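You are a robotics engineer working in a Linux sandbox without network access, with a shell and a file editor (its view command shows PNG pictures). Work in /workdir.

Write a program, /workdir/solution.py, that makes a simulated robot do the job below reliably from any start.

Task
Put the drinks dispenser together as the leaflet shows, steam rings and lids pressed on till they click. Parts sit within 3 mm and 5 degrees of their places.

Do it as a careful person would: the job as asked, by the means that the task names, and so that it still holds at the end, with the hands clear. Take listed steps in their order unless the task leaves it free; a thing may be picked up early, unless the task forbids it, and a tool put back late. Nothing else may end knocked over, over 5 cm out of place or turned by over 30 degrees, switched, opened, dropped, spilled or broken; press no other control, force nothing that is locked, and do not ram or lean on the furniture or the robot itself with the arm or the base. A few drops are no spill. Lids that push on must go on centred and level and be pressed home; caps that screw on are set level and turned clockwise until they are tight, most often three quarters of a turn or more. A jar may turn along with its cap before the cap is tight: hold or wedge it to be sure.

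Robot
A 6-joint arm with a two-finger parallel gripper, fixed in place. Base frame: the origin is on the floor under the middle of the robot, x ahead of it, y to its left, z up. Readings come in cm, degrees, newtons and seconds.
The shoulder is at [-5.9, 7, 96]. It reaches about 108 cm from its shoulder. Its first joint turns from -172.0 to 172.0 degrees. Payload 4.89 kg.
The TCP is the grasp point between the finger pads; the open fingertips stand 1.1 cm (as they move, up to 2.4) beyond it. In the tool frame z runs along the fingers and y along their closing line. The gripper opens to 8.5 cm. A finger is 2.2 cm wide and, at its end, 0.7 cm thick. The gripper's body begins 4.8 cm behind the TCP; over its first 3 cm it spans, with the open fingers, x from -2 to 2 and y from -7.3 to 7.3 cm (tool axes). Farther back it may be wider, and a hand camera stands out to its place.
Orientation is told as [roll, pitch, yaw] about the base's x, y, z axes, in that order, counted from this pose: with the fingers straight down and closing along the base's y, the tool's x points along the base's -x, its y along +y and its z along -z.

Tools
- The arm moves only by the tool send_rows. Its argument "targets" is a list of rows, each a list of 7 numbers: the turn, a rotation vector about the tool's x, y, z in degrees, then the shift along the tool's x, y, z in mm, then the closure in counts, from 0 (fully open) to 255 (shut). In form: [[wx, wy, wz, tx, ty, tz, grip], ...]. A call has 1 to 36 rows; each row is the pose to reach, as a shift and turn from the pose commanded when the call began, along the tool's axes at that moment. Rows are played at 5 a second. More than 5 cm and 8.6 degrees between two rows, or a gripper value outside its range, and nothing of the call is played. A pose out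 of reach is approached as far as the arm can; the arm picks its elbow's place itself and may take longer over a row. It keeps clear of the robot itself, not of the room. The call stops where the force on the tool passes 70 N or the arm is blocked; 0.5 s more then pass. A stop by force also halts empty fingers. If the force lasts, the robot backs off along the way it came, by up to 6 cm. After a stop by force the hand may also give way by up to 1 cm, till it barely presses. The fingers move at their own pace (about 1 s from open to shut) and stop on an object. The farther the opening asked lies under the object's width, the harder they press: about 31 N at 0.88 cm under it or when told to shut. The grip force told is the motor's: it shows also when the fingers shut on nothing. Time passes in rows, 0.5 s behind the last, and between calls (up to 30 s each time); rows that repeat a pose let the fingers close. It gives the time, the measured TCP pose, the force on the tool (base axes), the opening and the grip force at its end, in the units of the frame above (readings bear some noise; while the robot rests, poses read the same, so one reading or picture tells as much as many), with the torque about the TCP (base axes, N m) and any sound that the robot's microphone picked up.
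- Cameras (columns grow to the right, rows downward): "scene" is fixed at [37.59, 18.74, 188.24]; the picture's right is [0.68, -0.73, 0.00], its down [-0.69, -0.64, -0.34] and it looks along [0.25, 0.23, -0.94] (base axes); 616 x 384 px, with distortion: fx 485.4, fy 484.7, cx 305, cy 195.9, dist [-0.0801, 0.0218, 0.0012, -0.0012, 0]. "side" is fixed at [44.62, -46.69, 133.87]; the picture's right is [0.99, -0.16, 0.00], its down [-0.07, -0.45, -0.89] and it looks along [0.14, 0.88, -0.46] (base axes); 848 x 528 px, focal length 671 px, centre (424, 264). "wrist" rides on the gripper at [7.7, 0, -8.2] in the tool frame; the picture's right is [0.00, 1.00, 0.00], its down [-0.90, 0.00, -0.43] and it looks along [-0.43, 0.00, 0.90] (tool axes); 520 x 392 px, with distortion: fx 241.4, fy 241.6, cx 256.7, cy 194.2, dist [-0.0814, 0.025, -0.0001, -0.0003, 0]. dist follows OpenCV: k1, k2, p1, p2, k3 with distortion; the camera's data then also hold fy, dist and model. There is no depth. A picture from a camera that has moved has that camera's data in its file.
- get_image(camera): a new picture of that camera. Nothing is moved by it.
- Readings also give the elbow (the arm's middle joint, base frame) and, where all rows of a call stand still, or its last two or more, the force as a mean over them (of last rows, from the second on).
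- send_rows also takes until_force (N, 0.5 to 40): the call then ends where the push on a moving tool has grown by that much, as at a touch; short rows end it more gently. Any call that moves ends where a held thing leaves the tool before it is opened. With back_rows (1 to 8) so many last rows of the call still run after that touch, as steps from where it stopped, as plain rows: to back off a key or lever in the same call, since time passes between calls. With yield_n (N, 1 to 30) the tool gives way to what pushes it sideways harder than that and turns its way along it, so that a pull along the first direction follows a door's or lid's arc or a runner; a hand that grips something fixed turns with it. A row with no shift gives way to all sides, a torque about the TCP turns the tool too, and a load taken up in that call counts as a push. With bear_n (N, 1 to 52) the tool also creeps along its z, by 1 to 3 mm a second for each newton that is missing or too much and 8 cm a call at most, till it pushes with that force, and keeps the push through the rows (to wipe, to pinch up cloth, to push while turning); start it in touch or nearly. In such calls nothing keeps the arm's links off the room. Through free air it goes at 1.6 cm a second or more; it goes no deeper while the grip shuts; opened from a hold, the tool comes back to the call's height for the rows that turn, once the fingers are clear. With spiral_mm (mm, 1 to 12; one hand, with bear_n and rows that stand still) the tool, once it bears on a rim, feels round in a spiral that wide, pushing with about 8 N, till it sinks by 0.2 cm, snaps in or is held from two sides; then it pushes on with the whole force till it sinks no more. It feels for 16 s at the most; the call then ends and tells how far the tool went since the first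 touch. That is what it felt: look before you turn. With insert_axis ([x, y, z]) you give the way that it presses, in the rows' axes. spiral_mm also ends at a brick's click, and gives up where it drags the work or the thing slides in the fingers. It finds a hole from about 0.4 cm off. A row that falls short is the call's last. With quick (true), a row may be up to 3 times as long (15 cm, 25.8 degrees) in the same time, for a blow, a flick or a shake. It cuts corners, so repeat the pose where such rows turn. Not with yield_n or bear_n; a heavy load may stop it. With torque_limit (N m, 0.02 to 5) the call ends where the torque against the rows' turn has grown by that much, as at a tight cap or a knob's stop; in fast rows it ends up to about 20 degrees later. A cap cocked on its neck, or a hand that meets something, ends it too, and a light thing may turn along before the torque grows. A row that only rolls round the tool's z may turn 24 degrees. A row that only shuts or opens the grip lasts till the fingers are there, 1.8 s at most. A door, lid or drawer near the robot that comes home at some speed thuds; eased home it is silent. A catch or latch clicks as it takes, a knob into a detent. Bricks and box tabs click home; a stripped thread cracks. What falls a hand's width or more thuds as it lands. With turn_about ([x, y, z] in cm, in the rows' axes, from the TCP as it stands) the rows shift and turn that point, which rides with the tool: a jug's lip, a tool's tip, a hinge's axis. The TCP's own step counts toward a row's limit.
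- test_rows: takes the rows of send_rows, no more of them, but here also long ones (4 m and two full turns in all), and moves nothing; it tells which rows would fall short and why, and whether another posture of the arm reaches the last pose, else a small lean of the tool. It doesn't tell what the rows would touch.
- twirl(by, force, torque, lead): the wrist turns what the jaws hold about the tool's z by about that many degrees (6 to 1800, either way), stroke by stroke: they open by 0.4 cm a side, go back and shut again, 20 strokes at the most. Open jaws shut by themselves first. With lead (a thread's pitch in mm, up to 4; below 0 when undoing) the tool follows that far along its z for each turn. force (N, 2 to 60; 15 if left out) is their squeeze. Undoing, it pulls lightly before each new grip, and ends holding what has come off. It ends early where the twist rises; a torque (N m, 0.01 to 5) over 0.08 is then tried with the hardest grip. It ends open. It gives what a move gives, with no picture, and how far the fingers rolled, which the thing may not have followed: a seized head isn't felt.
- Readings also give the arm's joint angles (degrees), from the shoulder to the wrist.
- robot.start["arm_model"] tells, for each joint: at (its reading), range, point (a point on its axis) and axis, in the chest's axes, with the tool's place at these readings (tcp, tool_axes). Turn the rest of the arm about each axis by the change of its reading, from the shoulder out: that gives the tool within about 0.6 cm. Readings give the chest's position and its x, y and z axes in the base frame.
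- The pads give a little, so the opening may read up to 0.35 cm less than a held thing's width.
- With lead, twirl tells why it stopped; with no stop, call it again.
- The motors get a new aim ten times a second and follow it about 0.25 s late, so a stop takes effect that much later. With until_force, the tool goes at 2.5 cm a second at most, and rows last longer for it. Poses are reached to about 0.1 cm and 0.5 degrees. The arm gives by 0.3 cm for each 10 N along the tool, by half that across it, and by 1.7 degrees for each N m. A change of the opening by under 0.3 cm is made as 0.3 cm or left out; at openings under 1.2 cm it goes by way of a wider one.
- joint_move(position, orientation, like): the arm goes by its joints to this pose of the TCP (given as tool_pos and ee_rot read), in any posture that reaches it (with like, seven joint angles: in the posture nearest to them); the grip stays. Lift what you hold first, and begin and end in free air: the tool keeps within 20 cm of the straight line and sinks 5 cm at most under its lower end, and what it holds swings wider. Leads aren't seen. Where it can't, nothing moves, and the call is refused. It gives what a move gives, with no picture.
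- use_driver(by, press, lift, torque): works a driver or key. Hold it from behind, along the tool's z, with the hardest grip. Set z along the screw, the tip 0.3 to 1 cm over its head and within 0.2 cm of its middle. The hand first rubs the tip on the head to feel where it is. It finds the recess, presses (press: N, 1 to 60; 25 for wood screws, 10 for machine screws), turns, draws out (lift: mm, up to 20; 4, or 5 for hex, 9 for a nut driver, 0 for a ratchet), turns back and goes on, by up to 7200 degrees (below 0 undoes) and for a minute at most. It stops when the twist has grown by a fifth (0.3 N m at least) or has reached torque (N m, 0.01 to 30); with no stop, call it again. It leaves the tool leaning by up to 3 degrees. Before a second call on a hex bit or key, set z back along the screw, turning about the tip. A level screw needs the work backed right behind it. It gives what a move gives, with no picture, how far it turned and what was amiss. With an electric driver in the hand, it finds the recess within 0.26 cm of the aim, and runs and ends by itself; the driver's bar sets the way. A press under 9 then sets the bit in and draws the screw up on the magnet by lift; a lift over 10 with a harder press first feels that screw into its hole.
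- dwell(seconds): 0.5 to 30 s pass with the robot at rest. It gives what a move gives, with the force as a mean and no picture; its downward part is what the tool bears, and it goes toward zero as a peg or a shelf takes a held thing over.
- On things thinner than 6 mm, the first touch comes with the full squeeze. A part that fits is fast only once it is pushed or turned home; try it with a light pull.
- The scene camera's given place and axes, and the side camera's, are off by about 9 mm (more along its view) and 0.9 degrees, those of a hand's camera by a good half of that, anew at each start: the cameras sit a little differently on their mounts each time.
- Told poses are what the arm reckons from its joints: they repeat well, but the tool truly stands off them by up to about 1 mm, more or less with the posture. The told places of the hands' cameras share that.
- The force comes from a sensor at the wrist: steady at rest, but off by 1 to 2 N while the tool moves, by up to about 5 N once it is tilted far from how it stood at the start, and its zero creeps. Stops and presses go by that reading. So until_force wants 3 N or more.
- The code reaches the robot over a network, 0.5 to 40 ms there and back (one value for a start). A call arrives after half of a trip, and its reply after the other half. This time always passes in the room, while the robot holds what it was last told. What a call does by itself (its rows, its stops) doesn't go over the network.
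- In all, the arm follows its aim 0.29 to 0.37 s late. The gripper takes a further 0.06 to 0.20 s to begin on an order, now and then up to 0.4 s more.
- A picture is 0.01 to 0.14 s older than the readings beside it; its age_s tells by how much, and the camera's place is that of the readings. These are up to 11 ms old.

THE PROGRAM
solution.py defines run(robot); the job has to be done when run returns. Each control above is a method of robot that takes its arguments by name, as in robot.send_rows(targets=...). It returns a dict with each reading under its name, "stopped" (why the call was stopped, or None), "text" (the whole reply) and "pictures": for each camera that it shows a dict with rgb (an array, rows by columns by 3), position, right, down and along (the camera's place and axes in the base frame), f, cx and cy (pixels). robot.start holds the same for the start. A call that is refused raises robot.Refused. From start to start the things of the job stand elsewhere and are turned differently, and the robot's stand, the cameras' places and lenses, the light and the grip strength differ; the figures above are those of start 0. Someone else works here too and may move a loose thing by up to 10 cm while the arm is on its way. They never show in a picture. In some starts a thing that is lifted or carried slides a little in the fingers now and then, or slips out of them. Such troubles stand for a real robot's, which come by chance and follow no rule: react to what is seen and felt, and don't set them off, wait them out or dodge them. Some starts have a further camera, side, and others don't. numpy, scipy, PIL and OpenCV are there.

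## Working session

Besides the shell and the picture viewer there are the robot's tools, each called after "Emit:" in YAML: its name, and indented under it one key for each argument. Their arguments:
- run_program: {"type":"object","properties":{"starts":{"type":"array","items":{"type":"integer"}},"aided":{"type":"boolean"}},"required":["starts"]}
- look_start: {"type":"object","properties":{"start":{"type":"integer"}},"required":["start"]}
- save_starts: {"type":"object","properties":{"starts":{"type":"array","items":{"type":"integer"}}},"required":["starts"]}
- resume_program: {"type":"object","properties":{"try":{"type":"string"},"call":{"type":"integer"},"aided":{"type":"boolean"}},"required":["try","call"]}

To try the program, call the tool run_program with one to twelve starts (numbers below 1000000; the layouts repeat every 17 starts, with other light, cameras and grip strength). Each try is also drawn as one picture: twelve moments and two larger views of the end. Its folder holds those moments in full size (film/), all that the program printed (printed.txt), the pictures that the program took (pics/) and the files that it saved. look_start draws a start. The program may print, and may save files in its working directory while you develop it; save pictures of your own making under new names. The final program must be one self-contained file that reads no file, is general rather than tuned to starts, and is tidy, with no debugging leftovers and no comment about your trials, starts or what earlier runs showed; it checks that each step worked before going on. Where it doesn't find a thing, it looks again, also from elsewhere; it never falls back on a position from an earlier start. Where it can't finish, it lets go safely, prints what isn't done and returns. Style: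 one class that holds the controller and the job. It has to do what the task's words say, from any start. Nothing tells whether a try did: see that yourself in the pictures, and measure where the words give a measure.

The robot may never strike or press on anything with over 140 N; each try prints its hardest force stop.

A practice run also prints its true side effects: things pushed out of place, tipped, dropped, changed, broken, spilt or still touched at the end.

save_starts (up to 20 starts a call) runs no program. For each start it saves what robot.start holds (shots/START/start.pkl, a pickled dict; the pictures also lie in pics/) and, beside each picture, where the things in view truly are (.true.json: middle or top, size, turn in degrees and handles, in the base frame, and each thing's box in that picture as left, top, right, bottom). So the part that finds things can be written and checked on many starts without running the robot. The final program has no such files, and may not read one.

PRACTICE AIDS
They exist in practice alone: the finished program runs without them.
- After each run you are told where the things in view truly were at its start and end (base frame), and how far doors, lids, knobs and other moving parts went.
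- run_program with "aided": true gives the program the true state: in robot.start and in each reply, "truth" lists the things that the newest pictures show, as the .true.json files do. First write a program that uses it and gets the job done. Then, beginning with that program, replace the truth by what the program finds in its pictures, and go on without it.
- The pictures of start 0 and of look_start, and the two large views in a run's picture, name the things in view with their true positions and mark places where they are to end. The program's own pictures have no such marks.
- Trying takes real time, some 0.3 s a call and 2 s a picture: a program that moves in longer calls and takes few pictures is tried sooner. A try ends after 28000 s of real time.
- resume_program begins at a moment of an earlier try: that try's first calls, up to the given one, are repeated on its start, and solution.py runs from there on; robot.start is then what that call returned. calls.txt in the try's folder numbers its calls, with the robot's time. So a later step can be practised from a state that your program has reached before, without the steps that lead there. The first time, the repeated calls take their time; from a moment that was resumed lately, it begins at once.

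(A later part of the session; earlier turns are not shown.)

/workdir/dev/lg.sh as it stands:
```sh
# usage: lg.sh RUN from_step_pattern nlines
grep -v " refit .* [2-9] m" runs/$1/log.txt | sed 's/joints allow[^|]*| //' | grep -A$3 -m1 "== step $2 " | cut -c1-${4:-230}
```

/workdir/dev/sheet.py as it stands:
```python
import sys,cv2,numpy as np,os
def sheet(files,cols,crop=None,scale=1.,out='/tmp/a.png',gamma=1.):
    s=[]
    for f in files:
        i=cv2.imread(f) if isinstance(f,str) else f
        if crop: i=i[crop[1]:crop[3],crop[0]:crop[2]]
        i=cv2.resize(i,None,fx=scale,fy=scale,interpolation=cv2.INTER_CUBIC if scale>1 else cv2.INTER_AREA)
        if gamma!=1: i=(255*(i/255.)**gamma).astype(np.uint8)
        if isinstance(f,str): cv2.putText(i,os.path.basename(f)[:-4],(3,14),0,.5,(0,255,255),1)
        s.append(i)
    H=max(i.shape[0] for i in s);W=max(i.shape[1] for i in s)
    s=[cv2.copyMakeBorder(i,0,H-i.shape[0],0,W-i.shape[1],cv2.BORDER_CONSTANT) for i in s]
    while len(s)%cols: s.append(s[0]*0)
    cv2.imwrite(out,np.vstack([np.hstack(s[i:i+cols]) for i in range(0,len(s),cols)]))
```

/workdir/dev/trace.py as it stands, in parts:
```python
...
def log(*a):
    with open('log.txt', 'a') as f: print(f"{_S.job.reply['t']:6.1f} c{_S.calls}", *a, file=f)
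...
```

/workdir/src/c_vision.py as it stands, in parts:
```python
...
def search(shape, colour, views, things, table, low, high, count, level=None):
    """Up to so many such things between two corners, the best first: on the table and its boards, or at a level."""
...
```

Emit:
run_program:
  starts: [0,1,2,3,5,7]
  aided: true

```text
start 0: the program ran to its end; ended at 974 s after 508 calls; force stops 0; side effects: none; picture: runs/022_start0/film.png
truly, at the start (base frame, cm): drinks dispenser body middle [66.8, 50.3, 81.9], turned -38.0 degrees; drip pan middle [92.5, 33.8, 75.7], turned -45.0 degrees; drip grid middle [84.3, 27.0, 75.5], turned -45.0 degrees; red nozzle middle [81.2, 39.5, 76.6], turned -45.0 degrees; mixing funnel middle [73.1, 28.6, 76.7], turned -45.0 degrees; orange canister middle [55.2, 68.6, 78.3], turned -45.0 degrees; powder stirrer middle [31.9, 80.8, 76.8], turned -39.0 degrees; red nozzle middle [84.9, 35.8, 76.6], turned -45.0 degrees; mixing funnel middle [79.5, 22.2, 76.7], turned -45.0 degrees; cocoa canister middle [48.8, 75.0, 78.3], turned -45.0 degrees; powder stirrer middle [40.9, 67.0, 77.8], turned -45.0 degrees; red nozzle middle [86.9, 7.4, 75.6], turned 99.0 degrees; mixing funnel middle [90.6, 11.6, 76.3], turned -129.0 degrees; tea canister middle [42.4, 81.3, 78.3], turned -45.0 degrees; powder stirrer middle [48.9, 48.3, 76.0], turned -132.0 degrees; steam ring middle [68.3, 23.8, 75.7], turned -45.0 degrees
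truly, at the end (base frame, cm): drinks dispenser body middle [66.8, 50.3, 81.9], turned -38.0 degrees; drip pan middle [62.2, 44.6, 75.9], turned -38.0 degrees; drip grid middle [63.6, 46.4, 76.5], turned -38.0 degrees; red nozzle middle [57.9, 51.6, 85.1], turned -32.0 degrees; mixing funnel middle [57.8, 51.6, 87.4], turned -22.0 degrees; orange canister middle [61.4, 56.0, 92.3], turned -38.0 degrees; powder stirrer middle [75.4, 48.5, 92.2], turned -126.0 degrees; red nozzle middle [63.9, 46.8, 85.1], turned -29.0 degrees; mixing funnel middle [63.9, 46.8, 87.4], turned -27.0 degrees; cocoa canister middle [67.5, 51.2, 92.3], turned -38.0 degrees; powder stirrer middle [69.3, 53.4, 92.2], turned -39.0 degrees; red nozzle middle [70.1, 41.9, 85.1], turned 124.0 degrees; mixing funnel middle [70.1, 41.9, 87.4], turned -76.0 degrees; tea canister middle [73.6, 46.4, 92.3], turned -38.0 degrees; powder stirrer middle [63.1, 58.2, 92.2], turned -38.0 degrees; steam ring middle [57.8, 51.6, 89.2], turned -22.0 degrees
The dispenser is assembled.
t974 real1266 cpu71 rss245 5:no hold on the part

start 1: the program ran to its end; ended at 1137 s after 584 calls; force stops 0; side effects: none; picture: runs/022_start1/film.png
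truly, at the start (base frame, cm): drinks dispenser body middle [60.2, 57.6, 81.9], turned -43.0 degrees; drip pan middle [85.4, 40.9, 75.7], turned -45.0 degrees; drip grid middle [77.2, 34.1, 75.5], turned -45.0 degrees; red nozzle middle [74.1, 46.5, 76.6], turned -45.0 degrees; mixing funnel middle [66.0, 35.6, 76.7], turned -45.0 degrees; orange canister middle [48.1, 75.7, 78.3], turned -45.0 degrees; powder stirrer middle [28.8, 79.6, 77.8], turned 57.0 degrees; red nozzle middle [94.1, 25.3, 75.2], turned 54.0 degrees; mixing funnel middle [72.4, 29.3, 76.7], turned -45.0 degrees; cocoa canister middle [41.7, 82.0, 78.3], turned -45.0 degrees; powder stirrer middle [33.8, 74.1, 77.8], turned -45.0 degrees; red nozzle middle [95.7, 31.5, 75.6], turned 90.0 degrees; mixing funnel middle [84.3, 17.8, 75.7], turned -18.0 degrees; tea canister middle [35.4, 88.4, 78.3], turned -45.0 degrees; powder stirrer middle [42.9, 66.2, 77.8], turned -111.0 degrees; steam ring middle [61.2, 30.8, 75.7], turned -45.0 degrees
truly, at the end (base frame, cm): drinks dispenser body middle [60.1, 57.5, 81.9], turned -44.0 degrees; drip pan middle [55.1, 52.2, 75.9], turned -43.0 degrees; drip grid middle [56.6, 53.9, 76.5], turned 137.0 degrees; red nozzle middle [51.2, 59.7, 85.1], turned -27.0 degrees; mixing funnel middle [51.2, 59.7, 87.4], turned -51.0 degrees; orange canister middle [55.1, 63.6, 92.3], turned -44.0 degrees; powder stirrer middle [68.5, 54.8, 92.2], turned 46.0 degrees; red nozzle middle [62.6, 48.8, 85.1], turned -177.0 degrees; mixing funnel middle [56.8, 54.2, 87.4], turned -29.0 degrees; cocoa canister middle [60.8, 58.3, 92.3], turned -44.0 degrees; powder stirrer middle [62.7, 60.4, 92.2], turned -44.0 degrees; red nozzle middle [56.8, 54.2, 85.1], turned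 107.0 degrees; mixing funnel middle [62.5, 48.8, 87.4], turned 57.0 degrees; tea canister middle [66.5, 52.8, 92.3], turned -44.0 degrees; powder stirrer middle [57.0, 65.7, 92.2], turned 45.0 degrees; steam ring middle [51.2, 59.7, 89.2], turned -21.0 degrees
The dispenser is assembled.
t1137 real1464 cpu83 rss245 0:the body isn't where it was; 0:the body isn't where it was; 2:the part isn't where it was; 2:the part isn't where it was; 18:the part slipped out

start 2: the program ran to its end; ended at 1043 s after 527 calls; force stops 0; side effects: none; picture: runs/022_start2/film.png
truly, at the start (base frame, cm): drinks dispenser body middle [67.4, 56.0, 81.9], turned 54.0 degrees; drip pan middle [89.0, 37.3, 75.7], turned -45.0 degrees; drip grid middle [80.8, 30.5, 75.5], turned -45.0 degrees; red nozzle middle [76.5, 45.5, 76.6], turned -62.0 degrees; mixing funnel middle [69.6, 32.1, 76.7], turned -45.0 degrees; orange canister middle [51.2, 72.7, 78.3], turned -46.0 degrees; powder stirrer middle [28.5, 79.7, 77.8], turned 109.0 degrees; red nozzle middle [68.2, 22.6, 76.6], turned 141.0 degrees; mixing funnel middle [75.9, 25.7, 76.7], turned -45.0 degrees; cocoa canister middle [45.0, 79.1, 78.3], turned -46.0 degrees; powder stirrer middle [36.9, 71.4, 77.8], turned -46.0 degrees; red nozzle middle [90.9, 19.4, 75.6], turned -22.0 degrees; mixing funnel middle [96.7, 22.8, 75.7], turned -28.0 degrees; tea canister middle [38.7, 85.6, 78.3], turned -46.0 degrees; powder stirrer middle [40.0, 61.8, 77.8], turned 155.0 degrees; steam ring middle [64.8, 27.3, 75.7], turned -45.0 degrees
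truly, at the end (base frame, cm): drinks dispenser body middle [67.4, 56.0, 81.9], turned 54.0 degrees; drip pan middle [73.2, 51.8, 75.9], turned 54.0 degrees; drip grid middle [71.4, 53.2, 76.5], turned 54.0 degrees; red nozzle middle [66.4, 47.0, 85.1], turned -64.0 degrees; mixing funnel middle [66.5, 47.0, 87.4], turned 13.0 degrees; orange canister middle [62.0, 50.3, 92.3], turned 54.0 degrees; powder stirrer middle [68.8, 64.7, 92.2], turned 54.0 degrees; red nozzle middle [71.0, 53.4, 85.1], turned 164.0 degrees; mixing funnel middle [71.0, 53.4, 87.4], turned -29.0 degrees; cocoa canister middle [66.5, 56.7, 92.3], turned 54.0 degrees; powder stirrer middle [64.2, 58.4, 92.2], turned -35.0 degrees; red nozzle middle [75.7, 59.8, 85.1], turned 10.0 degrees; mixing funnel middle [75.7, 59.8, 87.4], turned -46.0 degrees; tea canister middle [71.1, 63.1, 92.3], turned 54.0 degrees; powder stirrer middle [59.8, 51.9, 92.2], turned 144.0 degrees; steam ring middle [66.5, 47.0, 89.2], turned -24.0 degrees
The dispenser is assembled.
t1043 real1349 cpu76 rss246 3:the part isn't where it was; 11:the part isn't where it was; 11:the part isn't where it was

start 3: the program ran to its end; ended at 969 s after 520 calls; force stops 0; side effects: none; picture: runs/022_start3/film.png
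truly, at the start (base frame, cm): drinks dispenser body middle [56.3, 42.5, 81.9], turned -131.0 degrees; drip pan middle [81.9, 30.3, 75.7], turned -45.0 degrees; drip grid middle [73.7, 23.5, 75.5], turned -45.0 degrees; red nozzle middle [70.7, 38.6, 76.6], turned -36.0 degrees; mixing funnel middle [62.5, 25.0, 76.7], turned -45.0 degrees; orange canister middle [50.4, 65.5, 78.3], turned 80.0 degrees; powder stirrer middle [27.1, 78.1, 77.8], turned -141.0 degrees; red nozzle middle [74.2, 32.2, 76.6], turned -45.0 degrees; mixing funnel middle [89.4, 16.6, 76.2], turned 121.0 degrees; cocoa canister middle [37.9, 70.2, 78.3], turned -48.0 degrees; powder stirrer middle [29.5, 62.7, 77.8], turned -48.0 degrees; red nozzle middle [84.0, 22.5, 76.6], turned -45.0 degrees; mixing funnel middle [80.9, 6.8, 75.7], turned -83.0 degrees; tea canister middle [38.6, 85.4, 77.3], turned -135.0 degrees; powder stirrer middle [41.0, 56.2, 77.8], turned 121.0 degrees; steam ring middle [57.7, 20.2, 75.7], turned -45.0 degrees
truly, at the end (base frame, cm): drinks dispenser body middle [59.2, 45.1, 81.9], turned -121.0 degrees; drip pan middle [53.2, 48.9, 75.9], turned -122.0 degrees; drip grid middle [55.1, 47.7, 76.5], turned 58.0 degrees; red nozzle middle [59.4, 54.1, 85.1], turned -17.0 degrees; mixing funnel middle [59.4, 54.0, 87.4], turned 21.0 degrees; orange canister middle [74.4, 15.5, 78.3], turned 0.0 degrees; powder stirrer middle [27.1, 78.1, 77.8], turned -141.0 degrees; red nozzle middle [55.4, 47.6, 85.1], turned -31.0 degrees; mixing funnel middle [55.4, 47.7, 87.4], turned 144.0 degrees; cocoa canister middle [37.9, 70.2, 78.3], turned -48.0 degrees; powder stirrer middle [29.5, 62.7, 77.8], turned -48.0 degrees; red nozzle middle [51.5, 40.9, 85.1],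 turned -17.0 degrees; mixing funnel middle [51.5, 40.9, 87.4], turned -42.0 degrees; tea canister middle [38.6, 85.4, 77.3], turned -135.0 degrees; powder stirrer middle [41.0, 56.2, 77.8], turned 121.0 degrees; steam ring middle [59.4, 54.0, 89.2], turned -23.0 degrees
ABORT
t969 real1134 cpu74 rss245 0:the body isn't where it was; 1:the body isn't where it was; 8:the part isn't where it was; 11:the part isn't where it was; 11:the part isn't where it was; 11:the part isn't where it was; 11:the part isn't where it was; 11:the part isn't where it was; 11:the part isn't where it was; 11:the part isn't where it was; 11:the part isn't where it was; 11:the part isn't where it was; 11:the part isn't where it was

start 5: the program ran to its end; ended at 1026 s after 513 calls; force stops 0; side effects: none; picture: runs/022_start5/film.png
truly, at the start (base frame, cm): drinks dispenser body middle [57.2, 41.6, 81.9], turned 139.0 degrees; drip pan middle [81.9, 23.2, 75.7], turned -45.0 degrees; drip grid middle [73.7, 16.4, 75.5], turned -45.0 degrees; red nozzle middle [70.6, 28.8, 76.6], turned -45.0 degrees; mixing funnel middle [62.5, 18.0, 76.7], turned -45.0 degrees; orange canister middle [45.0, 58.1, 78.3], turned -45.0 degrees; powder stirrer middle [24.8, 74.6, 76.8], turned -149.0 degrees; red nozzle middle [83.4, 3.9, 75.6], turned -60.0 degrees; mixing funnel middle [68.9, 11.6, 76.7], turned -45.0 degrees; cocoa canister middle [38.7, 64.5, 78.3], turned -45.0 degrees; powder stirrer middle [30.7, 56.6, 77.8], turned -45.0 degrees; red nozzle middle [89.9, 6.5, 75.2], turned 23.0 degrees; mixing funnel middle [75.2, 5.2, 76.7], turned -45.0 degrees; tea canister middle [32.3, 70.9, 78.3], turned -45.0 degrees; powder stirrer middle [37.1, 50.2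, 77.8], turned -45.0 degrees; steam ring middle [75.0, -6.1, 74.7], turned 70.0 degrees
truly, at the end (base frame, cm): drinks dispenser body middle [55.0, 39.6, 81.9], turned 139.0 degrees; drip pan middle [59.7, 45.0, 75.9], turned 140.0 degrees; drip grid middle [58.3, 43.3, 76.5], turned 140.0 degrees; mixing funnel middle [64.0, 37.9, 87.4], turned -17.0 degrees; orange canister middle [60.2, 33.6, 92.3], turned 139.0 degrees; powder stirrer middle [46.6, 41.7, 92.2], turned 140.0 degrees; red nozzle middle [57.8, 43.0, 85.1], turned -19.0 degrees; mixing funnel middle [57.8, 43.1, 87.4], turned -11.0 degrees; cocoa canister middle [54.3, 38.7, 92.3], turned 139.0 degrees; powder stirrer middle [52.5, 36.6, 92.2], turned -41.0 degrees; red nozzle middle [52.1, 48.2, 85.1], turned -26.0 degrees; mixing funnel middle [52.1, 48.2, 87.4], turned -1.0 degrees; tea canister middle [48.5, 43.9, 92.3], turned 139.0 degrees; powder stirrer middle [58.4, 31.4, 92.2], turned -41.0 degrees; steam ring middle [52.1, 48.2, 89.2], turned 123.0 degrees; orange canister lid middle [58.4, 31.5, 96.3], turned 139.0 degrees
The dispenser is assembled.
t1026 real1417 cpu79 rss247

start 7: the program ran to its end; ended at 921 s after 468 calls; force stops 0; side effects: none; picture: runs/022_start7/film.png
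truly, at the start (base frame, cm): drinks dispenser body middle [58.5, 57.1, 81.9], turned -45.0 degrees; drip pan middle [85.4, 40.9, 75.7], turned -45.0 degrees; drip grid middle [77.2, 34.1, 75.5], turned -45.0 degrees; red nozzle middle [66.8, 45.8, 75.5], turned 150.0 degrees; mixing funnel middle [66.0, 35.6, 76.7], turned -45.0 degrees; orange canister middle [52.5, 76.9, 78.3], turned 130.0 degrees; powder stirrer middle [21.4, 88.1, 76.8], turned -114.0 degrees; red nozzle middle [88.7, 24.5, 75.6], turned 113.0 degrees; mixing funnel middle [72.4, 29.3, 76.7], turned -45.0 degrees; cocoa canister middle [41.7, 82.0, 78.3], turned -45.0 degrees; powder stirrer middle [33.8, 74.1, 77.8], turned -45.0 degrees; red nozzle middle [87.5, 33.1, 76.6], turned -45.0 degrees; mixing funnel middle [78.8, 22.9, 76.7], turned -45.0 degrees; tea canister middle [37.4, 90.6, 78.3], turned -36.0 degrees; powder stirrer middle [39.6, 55.2, 76.8], turned 44.0 degrees; steam ring middle [61.2, 30.8, 75.7], turned -45.0 degrees
truly, at the end (base frame, cm): drinks dispenser body middle [58.5, 57.1, 81.9], turned -45.0 degrees; drip pan middle [53.5, 52.0, 75.9], turned -45.0 degrees; drip grid middle [55.1, 53.6, 76.5], turned -45.0 degrees; red nozzle middle [49.8, 59.5, 85.1], turned 90.0 degrees; mixing funnel middle [49.8, 59.6, 87.4], turned -16.0 degrees; orange canister middle [53.8, 63.5, 92.3], turned -45.0 degrees; powder stirrer middle [66.7, 54.3, 92.2], turned -137.0 degrees; red nozzle middle [60.8, 48.5, 85.1], turned 138.0 degrees; mixing funnel middle [55.5, 53.9, 87.4], turned -22.0 degrees; cocoa canister middle [59.4, 57.9, 92.3], turned -45.0 degrees; powder stirrer middle [61.4, 59.9, 92.2], turned -45.0 degrees; red nozzle middle [55.5, 54.0, 85.1],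 turned -22.0 degrees; mixing funnel middle [60.8, 48.4, 87.4], turned -14.0 degrees; tea canister middle [64.8, 52.4, 92.3], turned -45.0 degrees; powder stirrer middle [55.8, 65.5, 92.2], turned 134.0 degrees; steam ring middle [49.8, 59.6, 89.2], turned -22.0 degrees
The dispenser is assembled.
t921 real1140 cpu72 rss255
```

```bash
cd /workdir/dev && python - <<'E'
from sheet import sheet
import cv2,glob
ims=[]
for s in (0,1,2,5,7):
    f=sorted(glob.glob(f'/workdir/runs/022_start{s}/pics/*wrist.png'),key=lambda p:int(p.split('/')[-1].split('_')[0]))
    ims.append(cv2.imread(f[-2]))
f=sorted(glob.glob('/workdir/runs/022_start3/dbg/*'))[-1]; print(f); ims.append(cv2.resize(cv2.imread(f),(520,392),interpolation=cv2.INTER_AREA))
sheet(ims,3,gamma=.8)
E
cd ..; sh dev/lg.sh 022_start3 11 45 200
```

```text
/workdir/runs/022_start3/dbg/056_refit_canister.jpg
 764.1 c395 == step 11 canister real935
 772.8 c400  refit canister v2 m0.44 e4.6 flat [-0.05  0.02  0.  ] true[0.03 0.03 0.05] #46
 772.8 c400  located canister m0.44 [74.38 15.47 78.25] tilt0 true[0.02 0.03 0.05]
 772.8 c400 grasp canister orange final=True cost0.0 w5.4 lean0 phi0 st60
 779.7 c404  refit canister v1 m0.28 e0.5 flat [-0.07  0.01 -0.  ] true[0.09 0.02 0.05] #47
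 779.7 c404 !! the part isn't where it was
 788.1 c409  body 2 [-0.    0.04  0.   -0.09] m0.69 e17.8
 788.1 c409 == step 11 canister real959
 794.0 c413  refit canister v2 m0.58 e8.0 tilt1 [ 0.18  0.09 -0.22] true[-0.16 -0.06  0.27] 
 794.0 c413  located canister m0.58 [74.56 15.56 78.03] tilt1 true[-0.16 -0.06  0.27]
 794.0 c413 grasp canister orange final=True cost0.0 w5.4 lean1 phi0 st60
 800.8 c417  refit canister v1 m0.29 e0.7 tilt0 [-0.21 -0.01 -0.  ] true[ 0.05 -0.05  0.27] #48
 800.8 c417 !! the part isn't where it was
 809.3 c422  body 2 [-0.01 -0.02  0.    0.03] m0.71 e18.9
 809.3 c422 == step 11 canister real980
 815.1 c426  refit canister v2 m0.61 e8.6 tilt1 [-0.02 -0.03  0.03] true[-0.13 -0.03  0.23] 
 815.1 c426  located canister m0.61 [74.53 15.53 78.07] tilt1 true[-0.13 -0.03  0.23]
 815.1 c426 grasp canister orange final=True cost0.0 w5.4 lean1 phi0 st60
 821.4 c430  refit canister v1 m0.27 e0.3 tilt0 [-0.17  0.05  0.02] true[ 0.03 -0.07  0.22] #49
 821.4 c430 !! the part isn't where it was
 829.9 c435  body 2 [-0.    0.   -0.   -0.02] m0.70 e18.4
 829.9 c435 == step 11 canister real998
 835.7 c439  refit canister v2 m0.57 e7.8 tilt0 [ 0.02  0.02 -0.04] true[-0.15 -0.05  0.27] 
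 835.7 c439  located canister m0.56 [74.36 15.47 78.25] tilt0 true[0.04 0.03 0.05]
 835.7 c439 grasp canister orange final=True cost0.0 w5.4 lean0 phi0 st60
 842.5 c443  refit canister v1 m0.29 e0.6 flat [-0.03  0.05 -0.  ] true[ 0.07 -0.02  0.05] #50
 842.5 c443 !! the part isn't where it was
 851.0 c448  body 2 [ 0.01 -0.    0.01  0.02] m0.70 e18.4
 851.0 c448 == step 11 canister real1018
 856.8 c452  refit canister v2 m0.53 e6.9 flat [ 0.1 -0.  -0. ] true[-0.06  0.03  0.05] 
 856.8 c452  located canister m0.51 [74.47 15.47 78.25] tilt0 true[-0.07  0.03  0.05]
 856.8 c452 grasp canister orange final=True cost0.0 w5.4 lean0 phi0 st60
 863.8 c456  refit canister v1 m0.29 e0.6 flat [-0.16  0.03 -0.  ] true[ 0.09 -0.    0.05] #51
 863.8 c456 !! the part isn't where it was
 872.2 c461  body 2 [ 0.   -0.03  0.    0.02] m0.70 e18.5
 872.2 c461 == step 11 canister real1038
 878.1 c465  refit canister v2 m0.55 e7.3 flat [-0.08 -0.01 -0.  ] true[0.01 0.03 0.05] 
 878.1 c465  located canister m0.55 [74.39 15.47 78.25] tilt0 true[0.01 0.03 0.05]
 878.1 c465 grasp canister orange final=True cost0.0 w5.4 lean0 phi0 st60
 885.0 c469  refit canister v1 m0.23 e-0.4 flat [-0.04  0.03 -0.  ] true[ 0.05 -0.    0.05] #52
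 885.0 c469 !! the part isn't where it was
 893.5 c474  body 2 [-0.01  0.02 -0.    0.01] m0.70 e18.5
 893.5 c474 == step 11 canister real1058
 899.3 c478  refit canister v2 m0.55 e7.3 flat [ 0.02  0.01 -0.  ] true[-0.01  0.02  0.05] 
 899.3 c478  located canister m0.56 [74.4  15.48 78.25] tilt0 true[-0.    0.02  0.05]
 899.3 c478 grasp canister orange final=True cost0.0 w5.4 lean0 phi0 st60
```

View /tmp/a.png

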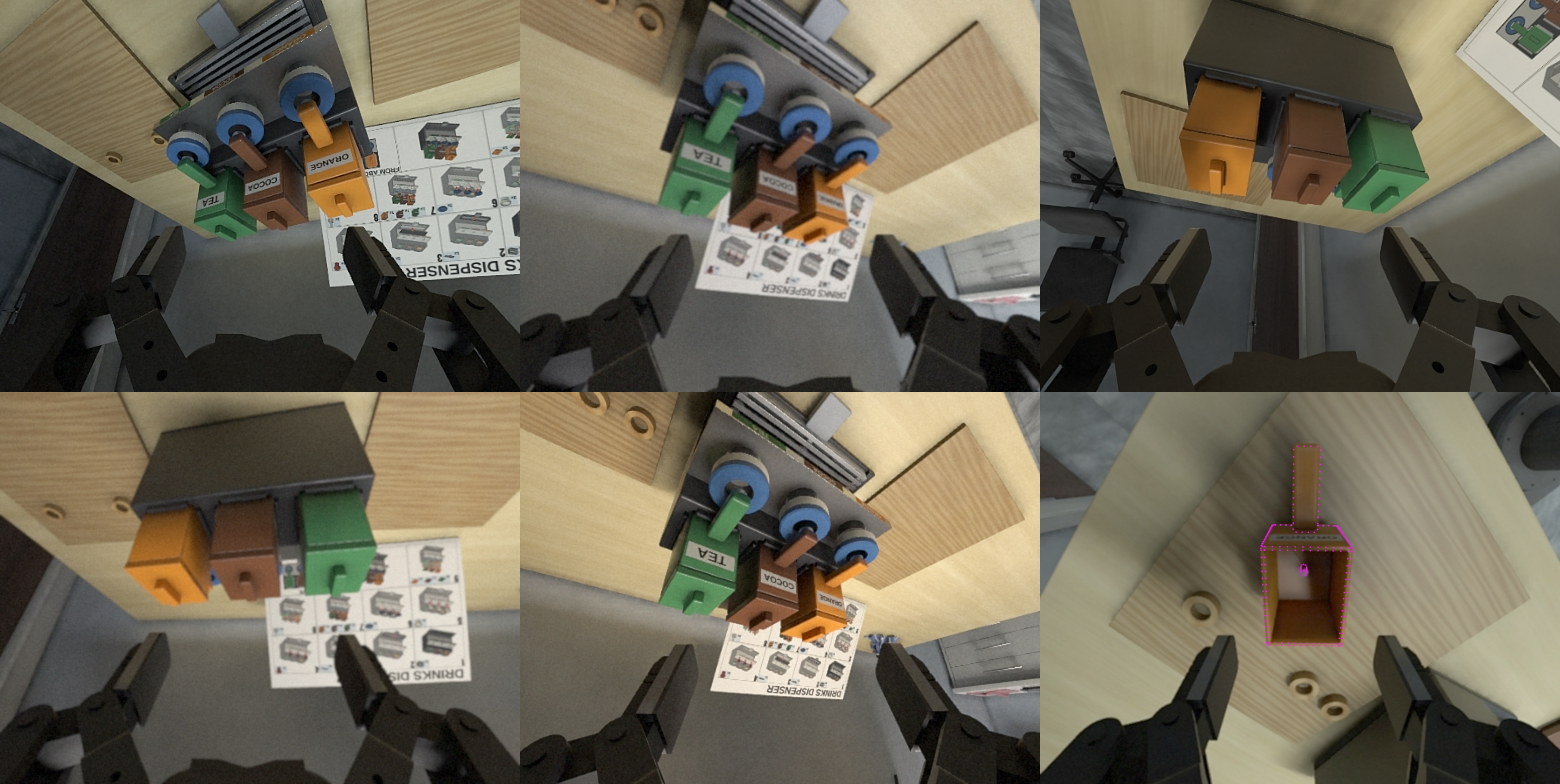

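```bash
cd /workdir && for s in 0 1 2; do echo "--- $s"; grep -v " refit .* [2-9] m" runs/022_start$s/log.txt | grep -B4 "!!" | cut -c1-210; done; echo "--- 3"; grep -v " refit .* [2-9] m" runs/022_start3/log.txt | grep -B4 -m3 "!!" | cut -c1-210
```

```text
--- 0
 322.1 c161  home? True [-0.08 -0.01  0.   -0.33  0.52 75.06]
 322.1 c161 == step 5 funnel real471
 322.1 c161 grasp funnel white final=True cost0.4 w5.2 lean0 phi0 st62
 328.1 c165  refit funnel v1 m0.49 e3.4 flat [ 0.02  0.04 -0.  ] true[-0.01 -0.02  0.01] #19
 336.9 c169 !! no hold on the part
--- 1
  88.4 c42 grasp pan grey final=True cost2.5 w3.5 lean10 phi10 st71
  95.6 c46  refit pan v1 m0.60 e5.6 flat [ 0.01  0.03 -0.  ] true[ 0.01 -0.08 -0.07] #1
 102.1 c49  width 3.59
 110.6 c53  body 1 [ 0. -0. -0.  0.] m0.09 e-1.1
 110.6 c53 !! the body isn't where it was
--
 144.3 c71  refit pan v1 m0.48 e3.8 tilt4 [-0.03  0.11 -0.01] true[-0.01 -0.16 -0.02] #2
 149.1 c73  steady 0.03/0.48 -> 0.10/0.38
 150.5 c74  width 3.59
 157.8 c78  body 1 [ 0.01  0.01  0.   -0.01] m0.04 e-1.2
 157.8 c78 !! the body isn't where it was
--
 333.3 c166  home? True [-0.12 -0.    0.   -1.22  0.6   1.13]
 333.3 c166 == step 2 nozzle real480
 333.3 c166 grasp nozzle red final=True cost0.8 w2.8 lean0 phi0 st72
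 341.2 c170  refit nozzle v1 m0.33 e0.7 flat [-0.05  0.03  0.  ] true[ 0.03 -0.12 -0.07] #12
 341.2 c170 !! the part isn't where it was
--
 357.7 c179  refit nozzle v2 m0.70 e5.8 flat [-0.02  0.02  0.  ] true[-0.01 -0.11 -0.07] 
 357.7 c179  located nozzle m0.70 [74.11 46.61 76.67] tilt0 true[-0.01 -0.11 -0.07]
 357.7 c179 grasp nozzle red final=True cost0.9 w2.8 lean0 phi0 st72
 362.9 c182  refit nozzle v1 m0.31 e0.5 flat [-0.04 -0.02  0.  ] true[ 0.04 -0.09 -0.07] #13
 362.9 c182 !! the part isn't where it was
--
 996.4 c508 grasp lid brown final=True cost0.7 w1.0 lean10 phi10 st54
1002.9 c512  refit lid v1 m0.56 e3.5 flat [ 0.01 -0.01  0.  ]  #66
1009.1 c515  width 0.99
1011.0 c517    > {} heard: thud | stopped in row 9: the held thing left the tool [0.3 0.8 0.9]
1013.5 c517 !! the part slipped out
--- 2
 309.1 c147 == step 3 nozzle real452
 309.1 c147 grasp nozzle red final=True cost0.6 w2.8 lean0 phi0 st55
 316.2 c150  steady 0.11/0.50 -> 0.10/0.15
 316.2 c151  refit nozzle v1 m0.29 e0.4 flat [-0.02 -0.02  0.  ] true[ 0.07 -0.01  0.08] #15
 316.2 c151 !! the part isn't where it was
--
 629.3 c318  press True
 629.3 c318 == step 11 canister real851
 629.3 c318 grasp canister orange final=True cost0.4 w5.4 lean0 phi0 st76
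 635.5 c322  refit canister v1 m0.32 e1.1 flat [0.12 0.11 0.  ] true[-0.14 -0.09  0.08] #40
 635.5 c322 !! the part isn't where it was
--
 649.8 c331  located canister m0.67 [51.22 72.67 78.22] tilt0 true[-0.02  0.03  0.08]
 649.8 c331 grasp canister orange final=True cost0.4 w5.4 lean0 phi0 st76
 657.1 c334  steady 0.09/0.20 -> 0.09/0.21
 657.1 c335  refit canister v1 m0.36 e1.8 flat [ 0.01  0.04 -0.  ] true[-0.02 -0.01  0.08] #41
 657.1 c335 !! the part isn't where it was
--- 3
 120.2 c60  refit pan v1 m0.67 e6.8 flat [-0.02 -0.   -0.  ] true[0.07 0.02 0.05] #1
 120.2 c60  neighbour nozzle [0. 0. 0.] m0.00 true[0.03 0.02 0.05]
 126.5 c63  width 3.6
 135.8 c67  body 1 [ 0. -0. -0.  0.] m0.04 e-1.1
 135.8 c67 !! the body isn't where it was
--
 283.6 c141  steady 0.08/0.26 -> 0.10/0.24
 285.0 c142  width 5.39
 293.8 c145  steady 0.10/0.35 -> 0.09/0.44
 293.8 c146  body 1 [-0.04  0.    0.   -0.02] m0.08 e-1.2
 293.8 c146 !! the body isn't where it was
--
 595.1 c302  home? True [   0.08    0.05   -0.06   -0.15   -0.27 -179.97]
 595.1 c302 == step 8 steam ring real747
 595.1 c302 grasp ring blue final=True cost2.4 w5.2 lean0 phi0 st44
 603.8 c306  refit ring v1 m0.02 e-2.6 flat [-0.05 -0.14  0.  ]  #31
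 603.8 c306 !! the part isn't where it was
```

```bash
cd /workdir && cat > dev/st.py <<'E'
import sys,glob,re,collections,numpy as np
D=collections.defaultdict(list); L=[]
for f in sorted(sum([glob.glob(f'/workdir/runs/{a}*/log.txt') for a in sys.argv[1:]],[])):
    rows=open(f).read().split('\n'); r=f.split('/')[-2]; step=None; last=''
    for x in rows:
        m=re.search(r'== step (\d+) (?:\w+ )?(\w+) real',x)
        if m: step=m[2]; last=''
        if ' grasp ' in x: last='look'
        if 'lead_in' in x: last='seat'
        m=re.search(r'refit (\w+) v1 m([\d.]+)',x)
        if m and last: D[last,m[1]].append(float(m[2]))
        m=re.search(r'hold (\w+) m([\d.]+)',x)
        if m: D['hold',m[1]].append(float(m[2]))
        m=re.search(r'body 1 .* m([\d.]+)',x)
        if m: D['body',step].append(float(m[1]))
        m=re.search(r'lead_in (\w+) tool-way \[(.*)\]',x)
        if m: D['endz',step].append(float(m[2].split()[2]))
        if 'bear_n\': 8' in x: L.append(f'{r[4:]}:{step}')
        if 'heard' in x: D['heard',step+' '+re.search(r'heard: ([\w ,]+)',x)[1]+str(re.findall(r"until_force': (\d+)",x))].append(1)
for k in sorted(D): print(k,len(D[k]),*([np.round(np.quantile(D[k],[0,.1,.5,1]),2)] if k[0]!='heard' else []))
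print('spirals',L)
E
python dev/st.py 022
```

```text
Traceback (most recent call last):
  File "/workdir/dev/st.py", line 20, in <module>
    for k in sorted(D): print(k,len(D[k]),*([np.round(np.quantile(D[k],[0,.1,.5,1]),2)] if k[0]!='heard' else []))
             ~~~~~~^^^
TypeError: '<' not supported between instances of 'NoneType' and 'str'
```

```bash
cd /workdir && sed -i 's/step=None; last/step="-"; last/' dev/st.py && python dev/st.py 022 | paste - - - | column -t -s$'\t' | cut -c1-220; grep -v " refit .* [2-9] m" runs/022_start0/log.txt | grep -A14 "no hold" | cut -c1-200; grep -v " refit .* [2-9] m" runs/022_start3/log.txt | grep -A12 "c306 !!" | cut -c1-200
```

```text
 336.9 c169 !! no hold on the part
 345.5 c174  body 2 [-0.01 -0.01 -0.03  0.04] m0.73 e21.6
 345.5 c174 == step 5 funnel real497
 352.8 c178  refit funnel v2 m0.04 e-4.3 flat [-0.08 -0.02 -0.  ]  #21
 366.7 c186  refit funnel v6 m0.04 e-7.4 flat [-0.  -0.1 -0. ]  #23
 366.7 c186  located funnel m0.75 [79.5  31.26 76.69] tilt0 true[ 0.   -0.06  0.01]
 366.7 c186 grasp funnel white final=True cost0.3 w5.2 lean0 phi0 st69
 375.2 c189  steady 0.08/0.29 -> 0.09/0.37
 375.2 c190  refit funnel v1 m0.63 e5.5 flat [ 0.01  0.01 -0.  ] true[-0.   -0.08  0.01] #24
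 380.0 c192  steady 0.07/0.37 -> 0.08/0.35
 382.2 c193  width 5.2
 389.9 c197  body 1 [0.01 0.06 0.01 0.02] m0.72 e11.7
 389.9 c197  hold funnel m0.32 w5.2 [0.02 0.02 0.01] [ 0.01 -0.    0.  ] true[ 0.01 -0.05 -0.01] #25
 389.9 c197  seat [-0.05  0.02  0.  ]
 395.9 c200  lead_in True tool-way [0.07 0.03 0.03]
 603.8 c306 !! the part isn't where it was
 613.5 c311  body 2 [ 0.02  0.02 -0.03  0.09] m0.69 e18.0
 613.5 c311 == step 8 steam ring real764
 620.3 c315  refit ring v2 m0.02 e-3.6 flat [ 0.09  0.01 -0.  ]  #33
 631.5 c323  refit ring v6 m0.04 e-5.7 tilt3 [-0.18 -0.07  0.3 ]  #35
 631.5 c323  located ring m0.65 [64.75 23.46 75.64] tilt0 true[0.05 0.04 0.06]
 631.5 c323 grasp ring blue final=True cost2.4 w5.2 lean0 phi0 st52
 640.4 c326  steady 0.08/0.19 -> 0.08/0.19
 640.4 c327  refit ring v1 m0.37 e1.4 flat [-0.13  0.2  -0.  ] true[ 0.18 -0.16  0.06] #36
 640.4 c327  neighbour canister [0. 0. 0.] m0.00 true[-0.02  0.05  0.05]
 647.2 c330  width 5.15
 654.7 c333  steady 0.12/0.25 -> 0.08/0.48
 654.7 c334  body 1 [ 0.01 -0.02 -0.    0.1 ] m0.43 e3.8bash: column: command not found
```

```bash
cd /workdir/dev && python - <<'E'
from sheet import sheet
import cv2,glob
def P(s,c):
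    f=sorted(glob.glob(f'/workdir/runs/022_start{s}/pics/*wrist.png'),key=lambda p:int(p.split('/')[-1].split('_')[0]))
    return [x for x in f if int(x.split('/')[-1].split('_')[0])<=c][-1]
sheet([P(1,53),P(1,78),P(3,67),P(3,146),P(1,170),P(0,165)],3,gamma=.6)
E
```

```text
(no output)
```

View /tmp/a.png

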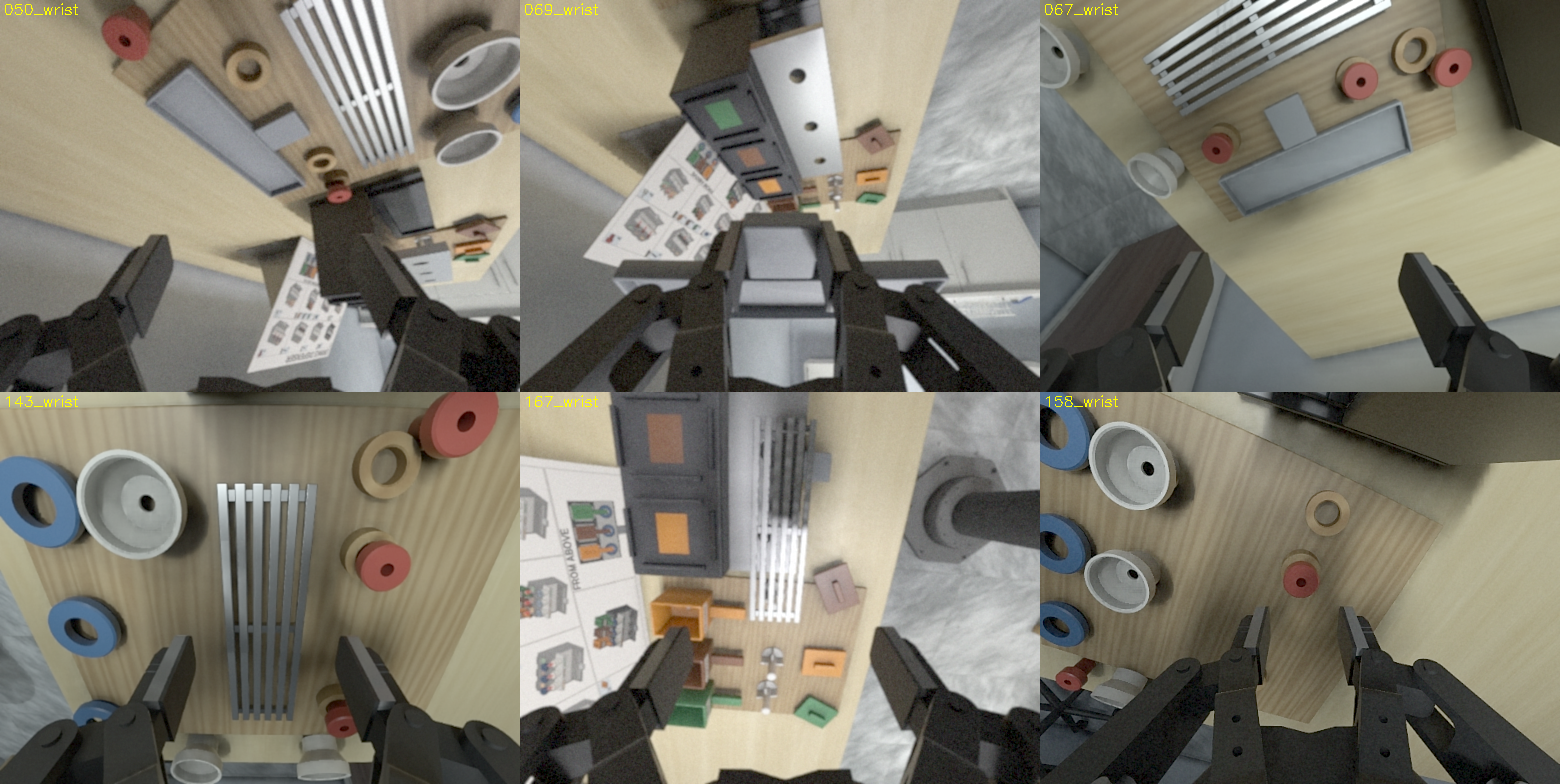

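```bash
cd /workdir/dev && cat >> sheet.py <<'E'
import glob
def P(run,c):
    d=glob.glob(f'/workdir/runs/{run}')[0]
    f=sorted(glob.glob(d+'/pics/*wrist.png'),key=lambda p:int(p.split('/')[-1].split('_')[0]))
    n=sum('get_image' in x for x in open(d+'/calls.txt').read().split('\n')[:c]); return f[n-1+(f[0].endswith('000_wrist.png'))]
def D(run,n): return cv2.resize(cv2.imread(glob.glob(f'/workdir/runs/{run}/dbg/{n:03}_*')[0]),(780,588),interpolation=cv2.INTER_AREA)
E
python - <<'E'
from sheet import *
sheet([P('022_start1',53),P('022_start1',78),P('022_start3',67),P('022_start3',146),P('022_start1',170),P('022_start3',327)],3,gamma=.6)
E
cd ..; python dev/st.py 022 | paste - - - | cut -c1-220
```

```text
('body', '-') 2 [0.51 0.52 0.58 0.66]	('body', 'canister') 33 [0.   0.33 0.53 0.68]	('body', 'funnel') 36 [0.41 0.54 0.66 0.8 ]
('body', 'grid') 25 [0.08 0.23 0.47 0.63]	('body', 'lid') 30 [0.43 0.51 0.6  0.75]	('body', 'nozzle') 38 [0.   0.47 0.64 0.8 ]
('body', 'pan') 17 [0.04 0.07 0.28 0.58]	('body', 'ring') 36 [0.43 0.53 0.67 0.81]	('body', 'stirrer') 31 [0.   0.44 0.56 0.71]
('endz', 'canister') 17 [-0.06 -0.04  0.    0.45]	('endz', 'funnel') 18 [-0.08 -0.04 -0.    0.1 ]	('endz', 'grid') 6 [-0.16 -0.08  0.02  0.07]
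('endz', 'lid') 15 [0.02 0.09 0.14 0.19]	('endz', 'nozzle') 18 [-0.35 -0.17 -0.11 -0.05]	('endz', 'pan') 7 [-0.08 -0.07  0.    0.07]
('endz', 'ring') 18 [0.05 0.07 0.12 0.27]	('endz', 'stirrer') 15 [-0.21 -0.16 -0.12 -0.05]	('heard', "lid snap ['28']") 6
('heard', 'lid snap []') 9	('heard', 'lid thud []') 1	('heard', "ring snap ['28']") 18
('hold', 'canister') 18 [0.09 0.13 0.48 0.69]	('hold', 'funnel') 18 [0.22 0.28 0.44 0.58]	('hold', 'grid') 12 [0.48 0.51 0.64 0.73]
('hold', 'lid') 15 [0.45 0.51 0.63 0.74]	('hold', 'nozzle') 21 [0.11 0.17 0.37 0.59]	('hold', 'pan') 7 [0.43 0.48 0.56 0.65]
('hold', 'ring') 18 [0.41 0.43 0.5  0.58]	('hold', 'stirrer') 16 [0.33 0.34 0.48 0.69]	('look', 'canister') 29 [0.23 0.27 0.42 0.65]
('look', 'funnel') 19 [0.46 0.58 0.65 0.75]	('look', 'grid') 12 [0.63 0.67 0.72 0.76]	('look', 'lid') 16 [0.38 0.55 0.62 0.72]
('look', 'nozzle') 24 [0.29 0.34 0.55 0.76]	('look', 'pan') 9 [0.48 0.54 0.6  0.71]	('look', 'ring') 19 [0.02 0.43 0.58 0.79]
('look', 'stirrer') 16 [0.47 0.5  0.56 0.76]	('seat', 'canister') 15 [0.35 0.44 0.58 0.71]	('seat', 'funnel') 18 [0.49 0.58 0.67 0.72]
('seat', 'grid') 12 [0.4  0.55 0.7  0.82]	('seat', 'lid') 15 [0.55 0.57 0.71 0.77]	('seat', 'nozzle') 18 [0.52 0.56 0.66 0.84]
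('seat', 'pan') 6 [0.32 0.33 0.53 0.63]	('seat', 'ring') 18 [0.55 0.57 0.6  0.67]	('seat', 'stirrer') 15 [0.33 0.38 0.51 0.75]
spirals ['start1:nozzle', 'start2:canister', 'start5:canister', 'start5:canister']		
```

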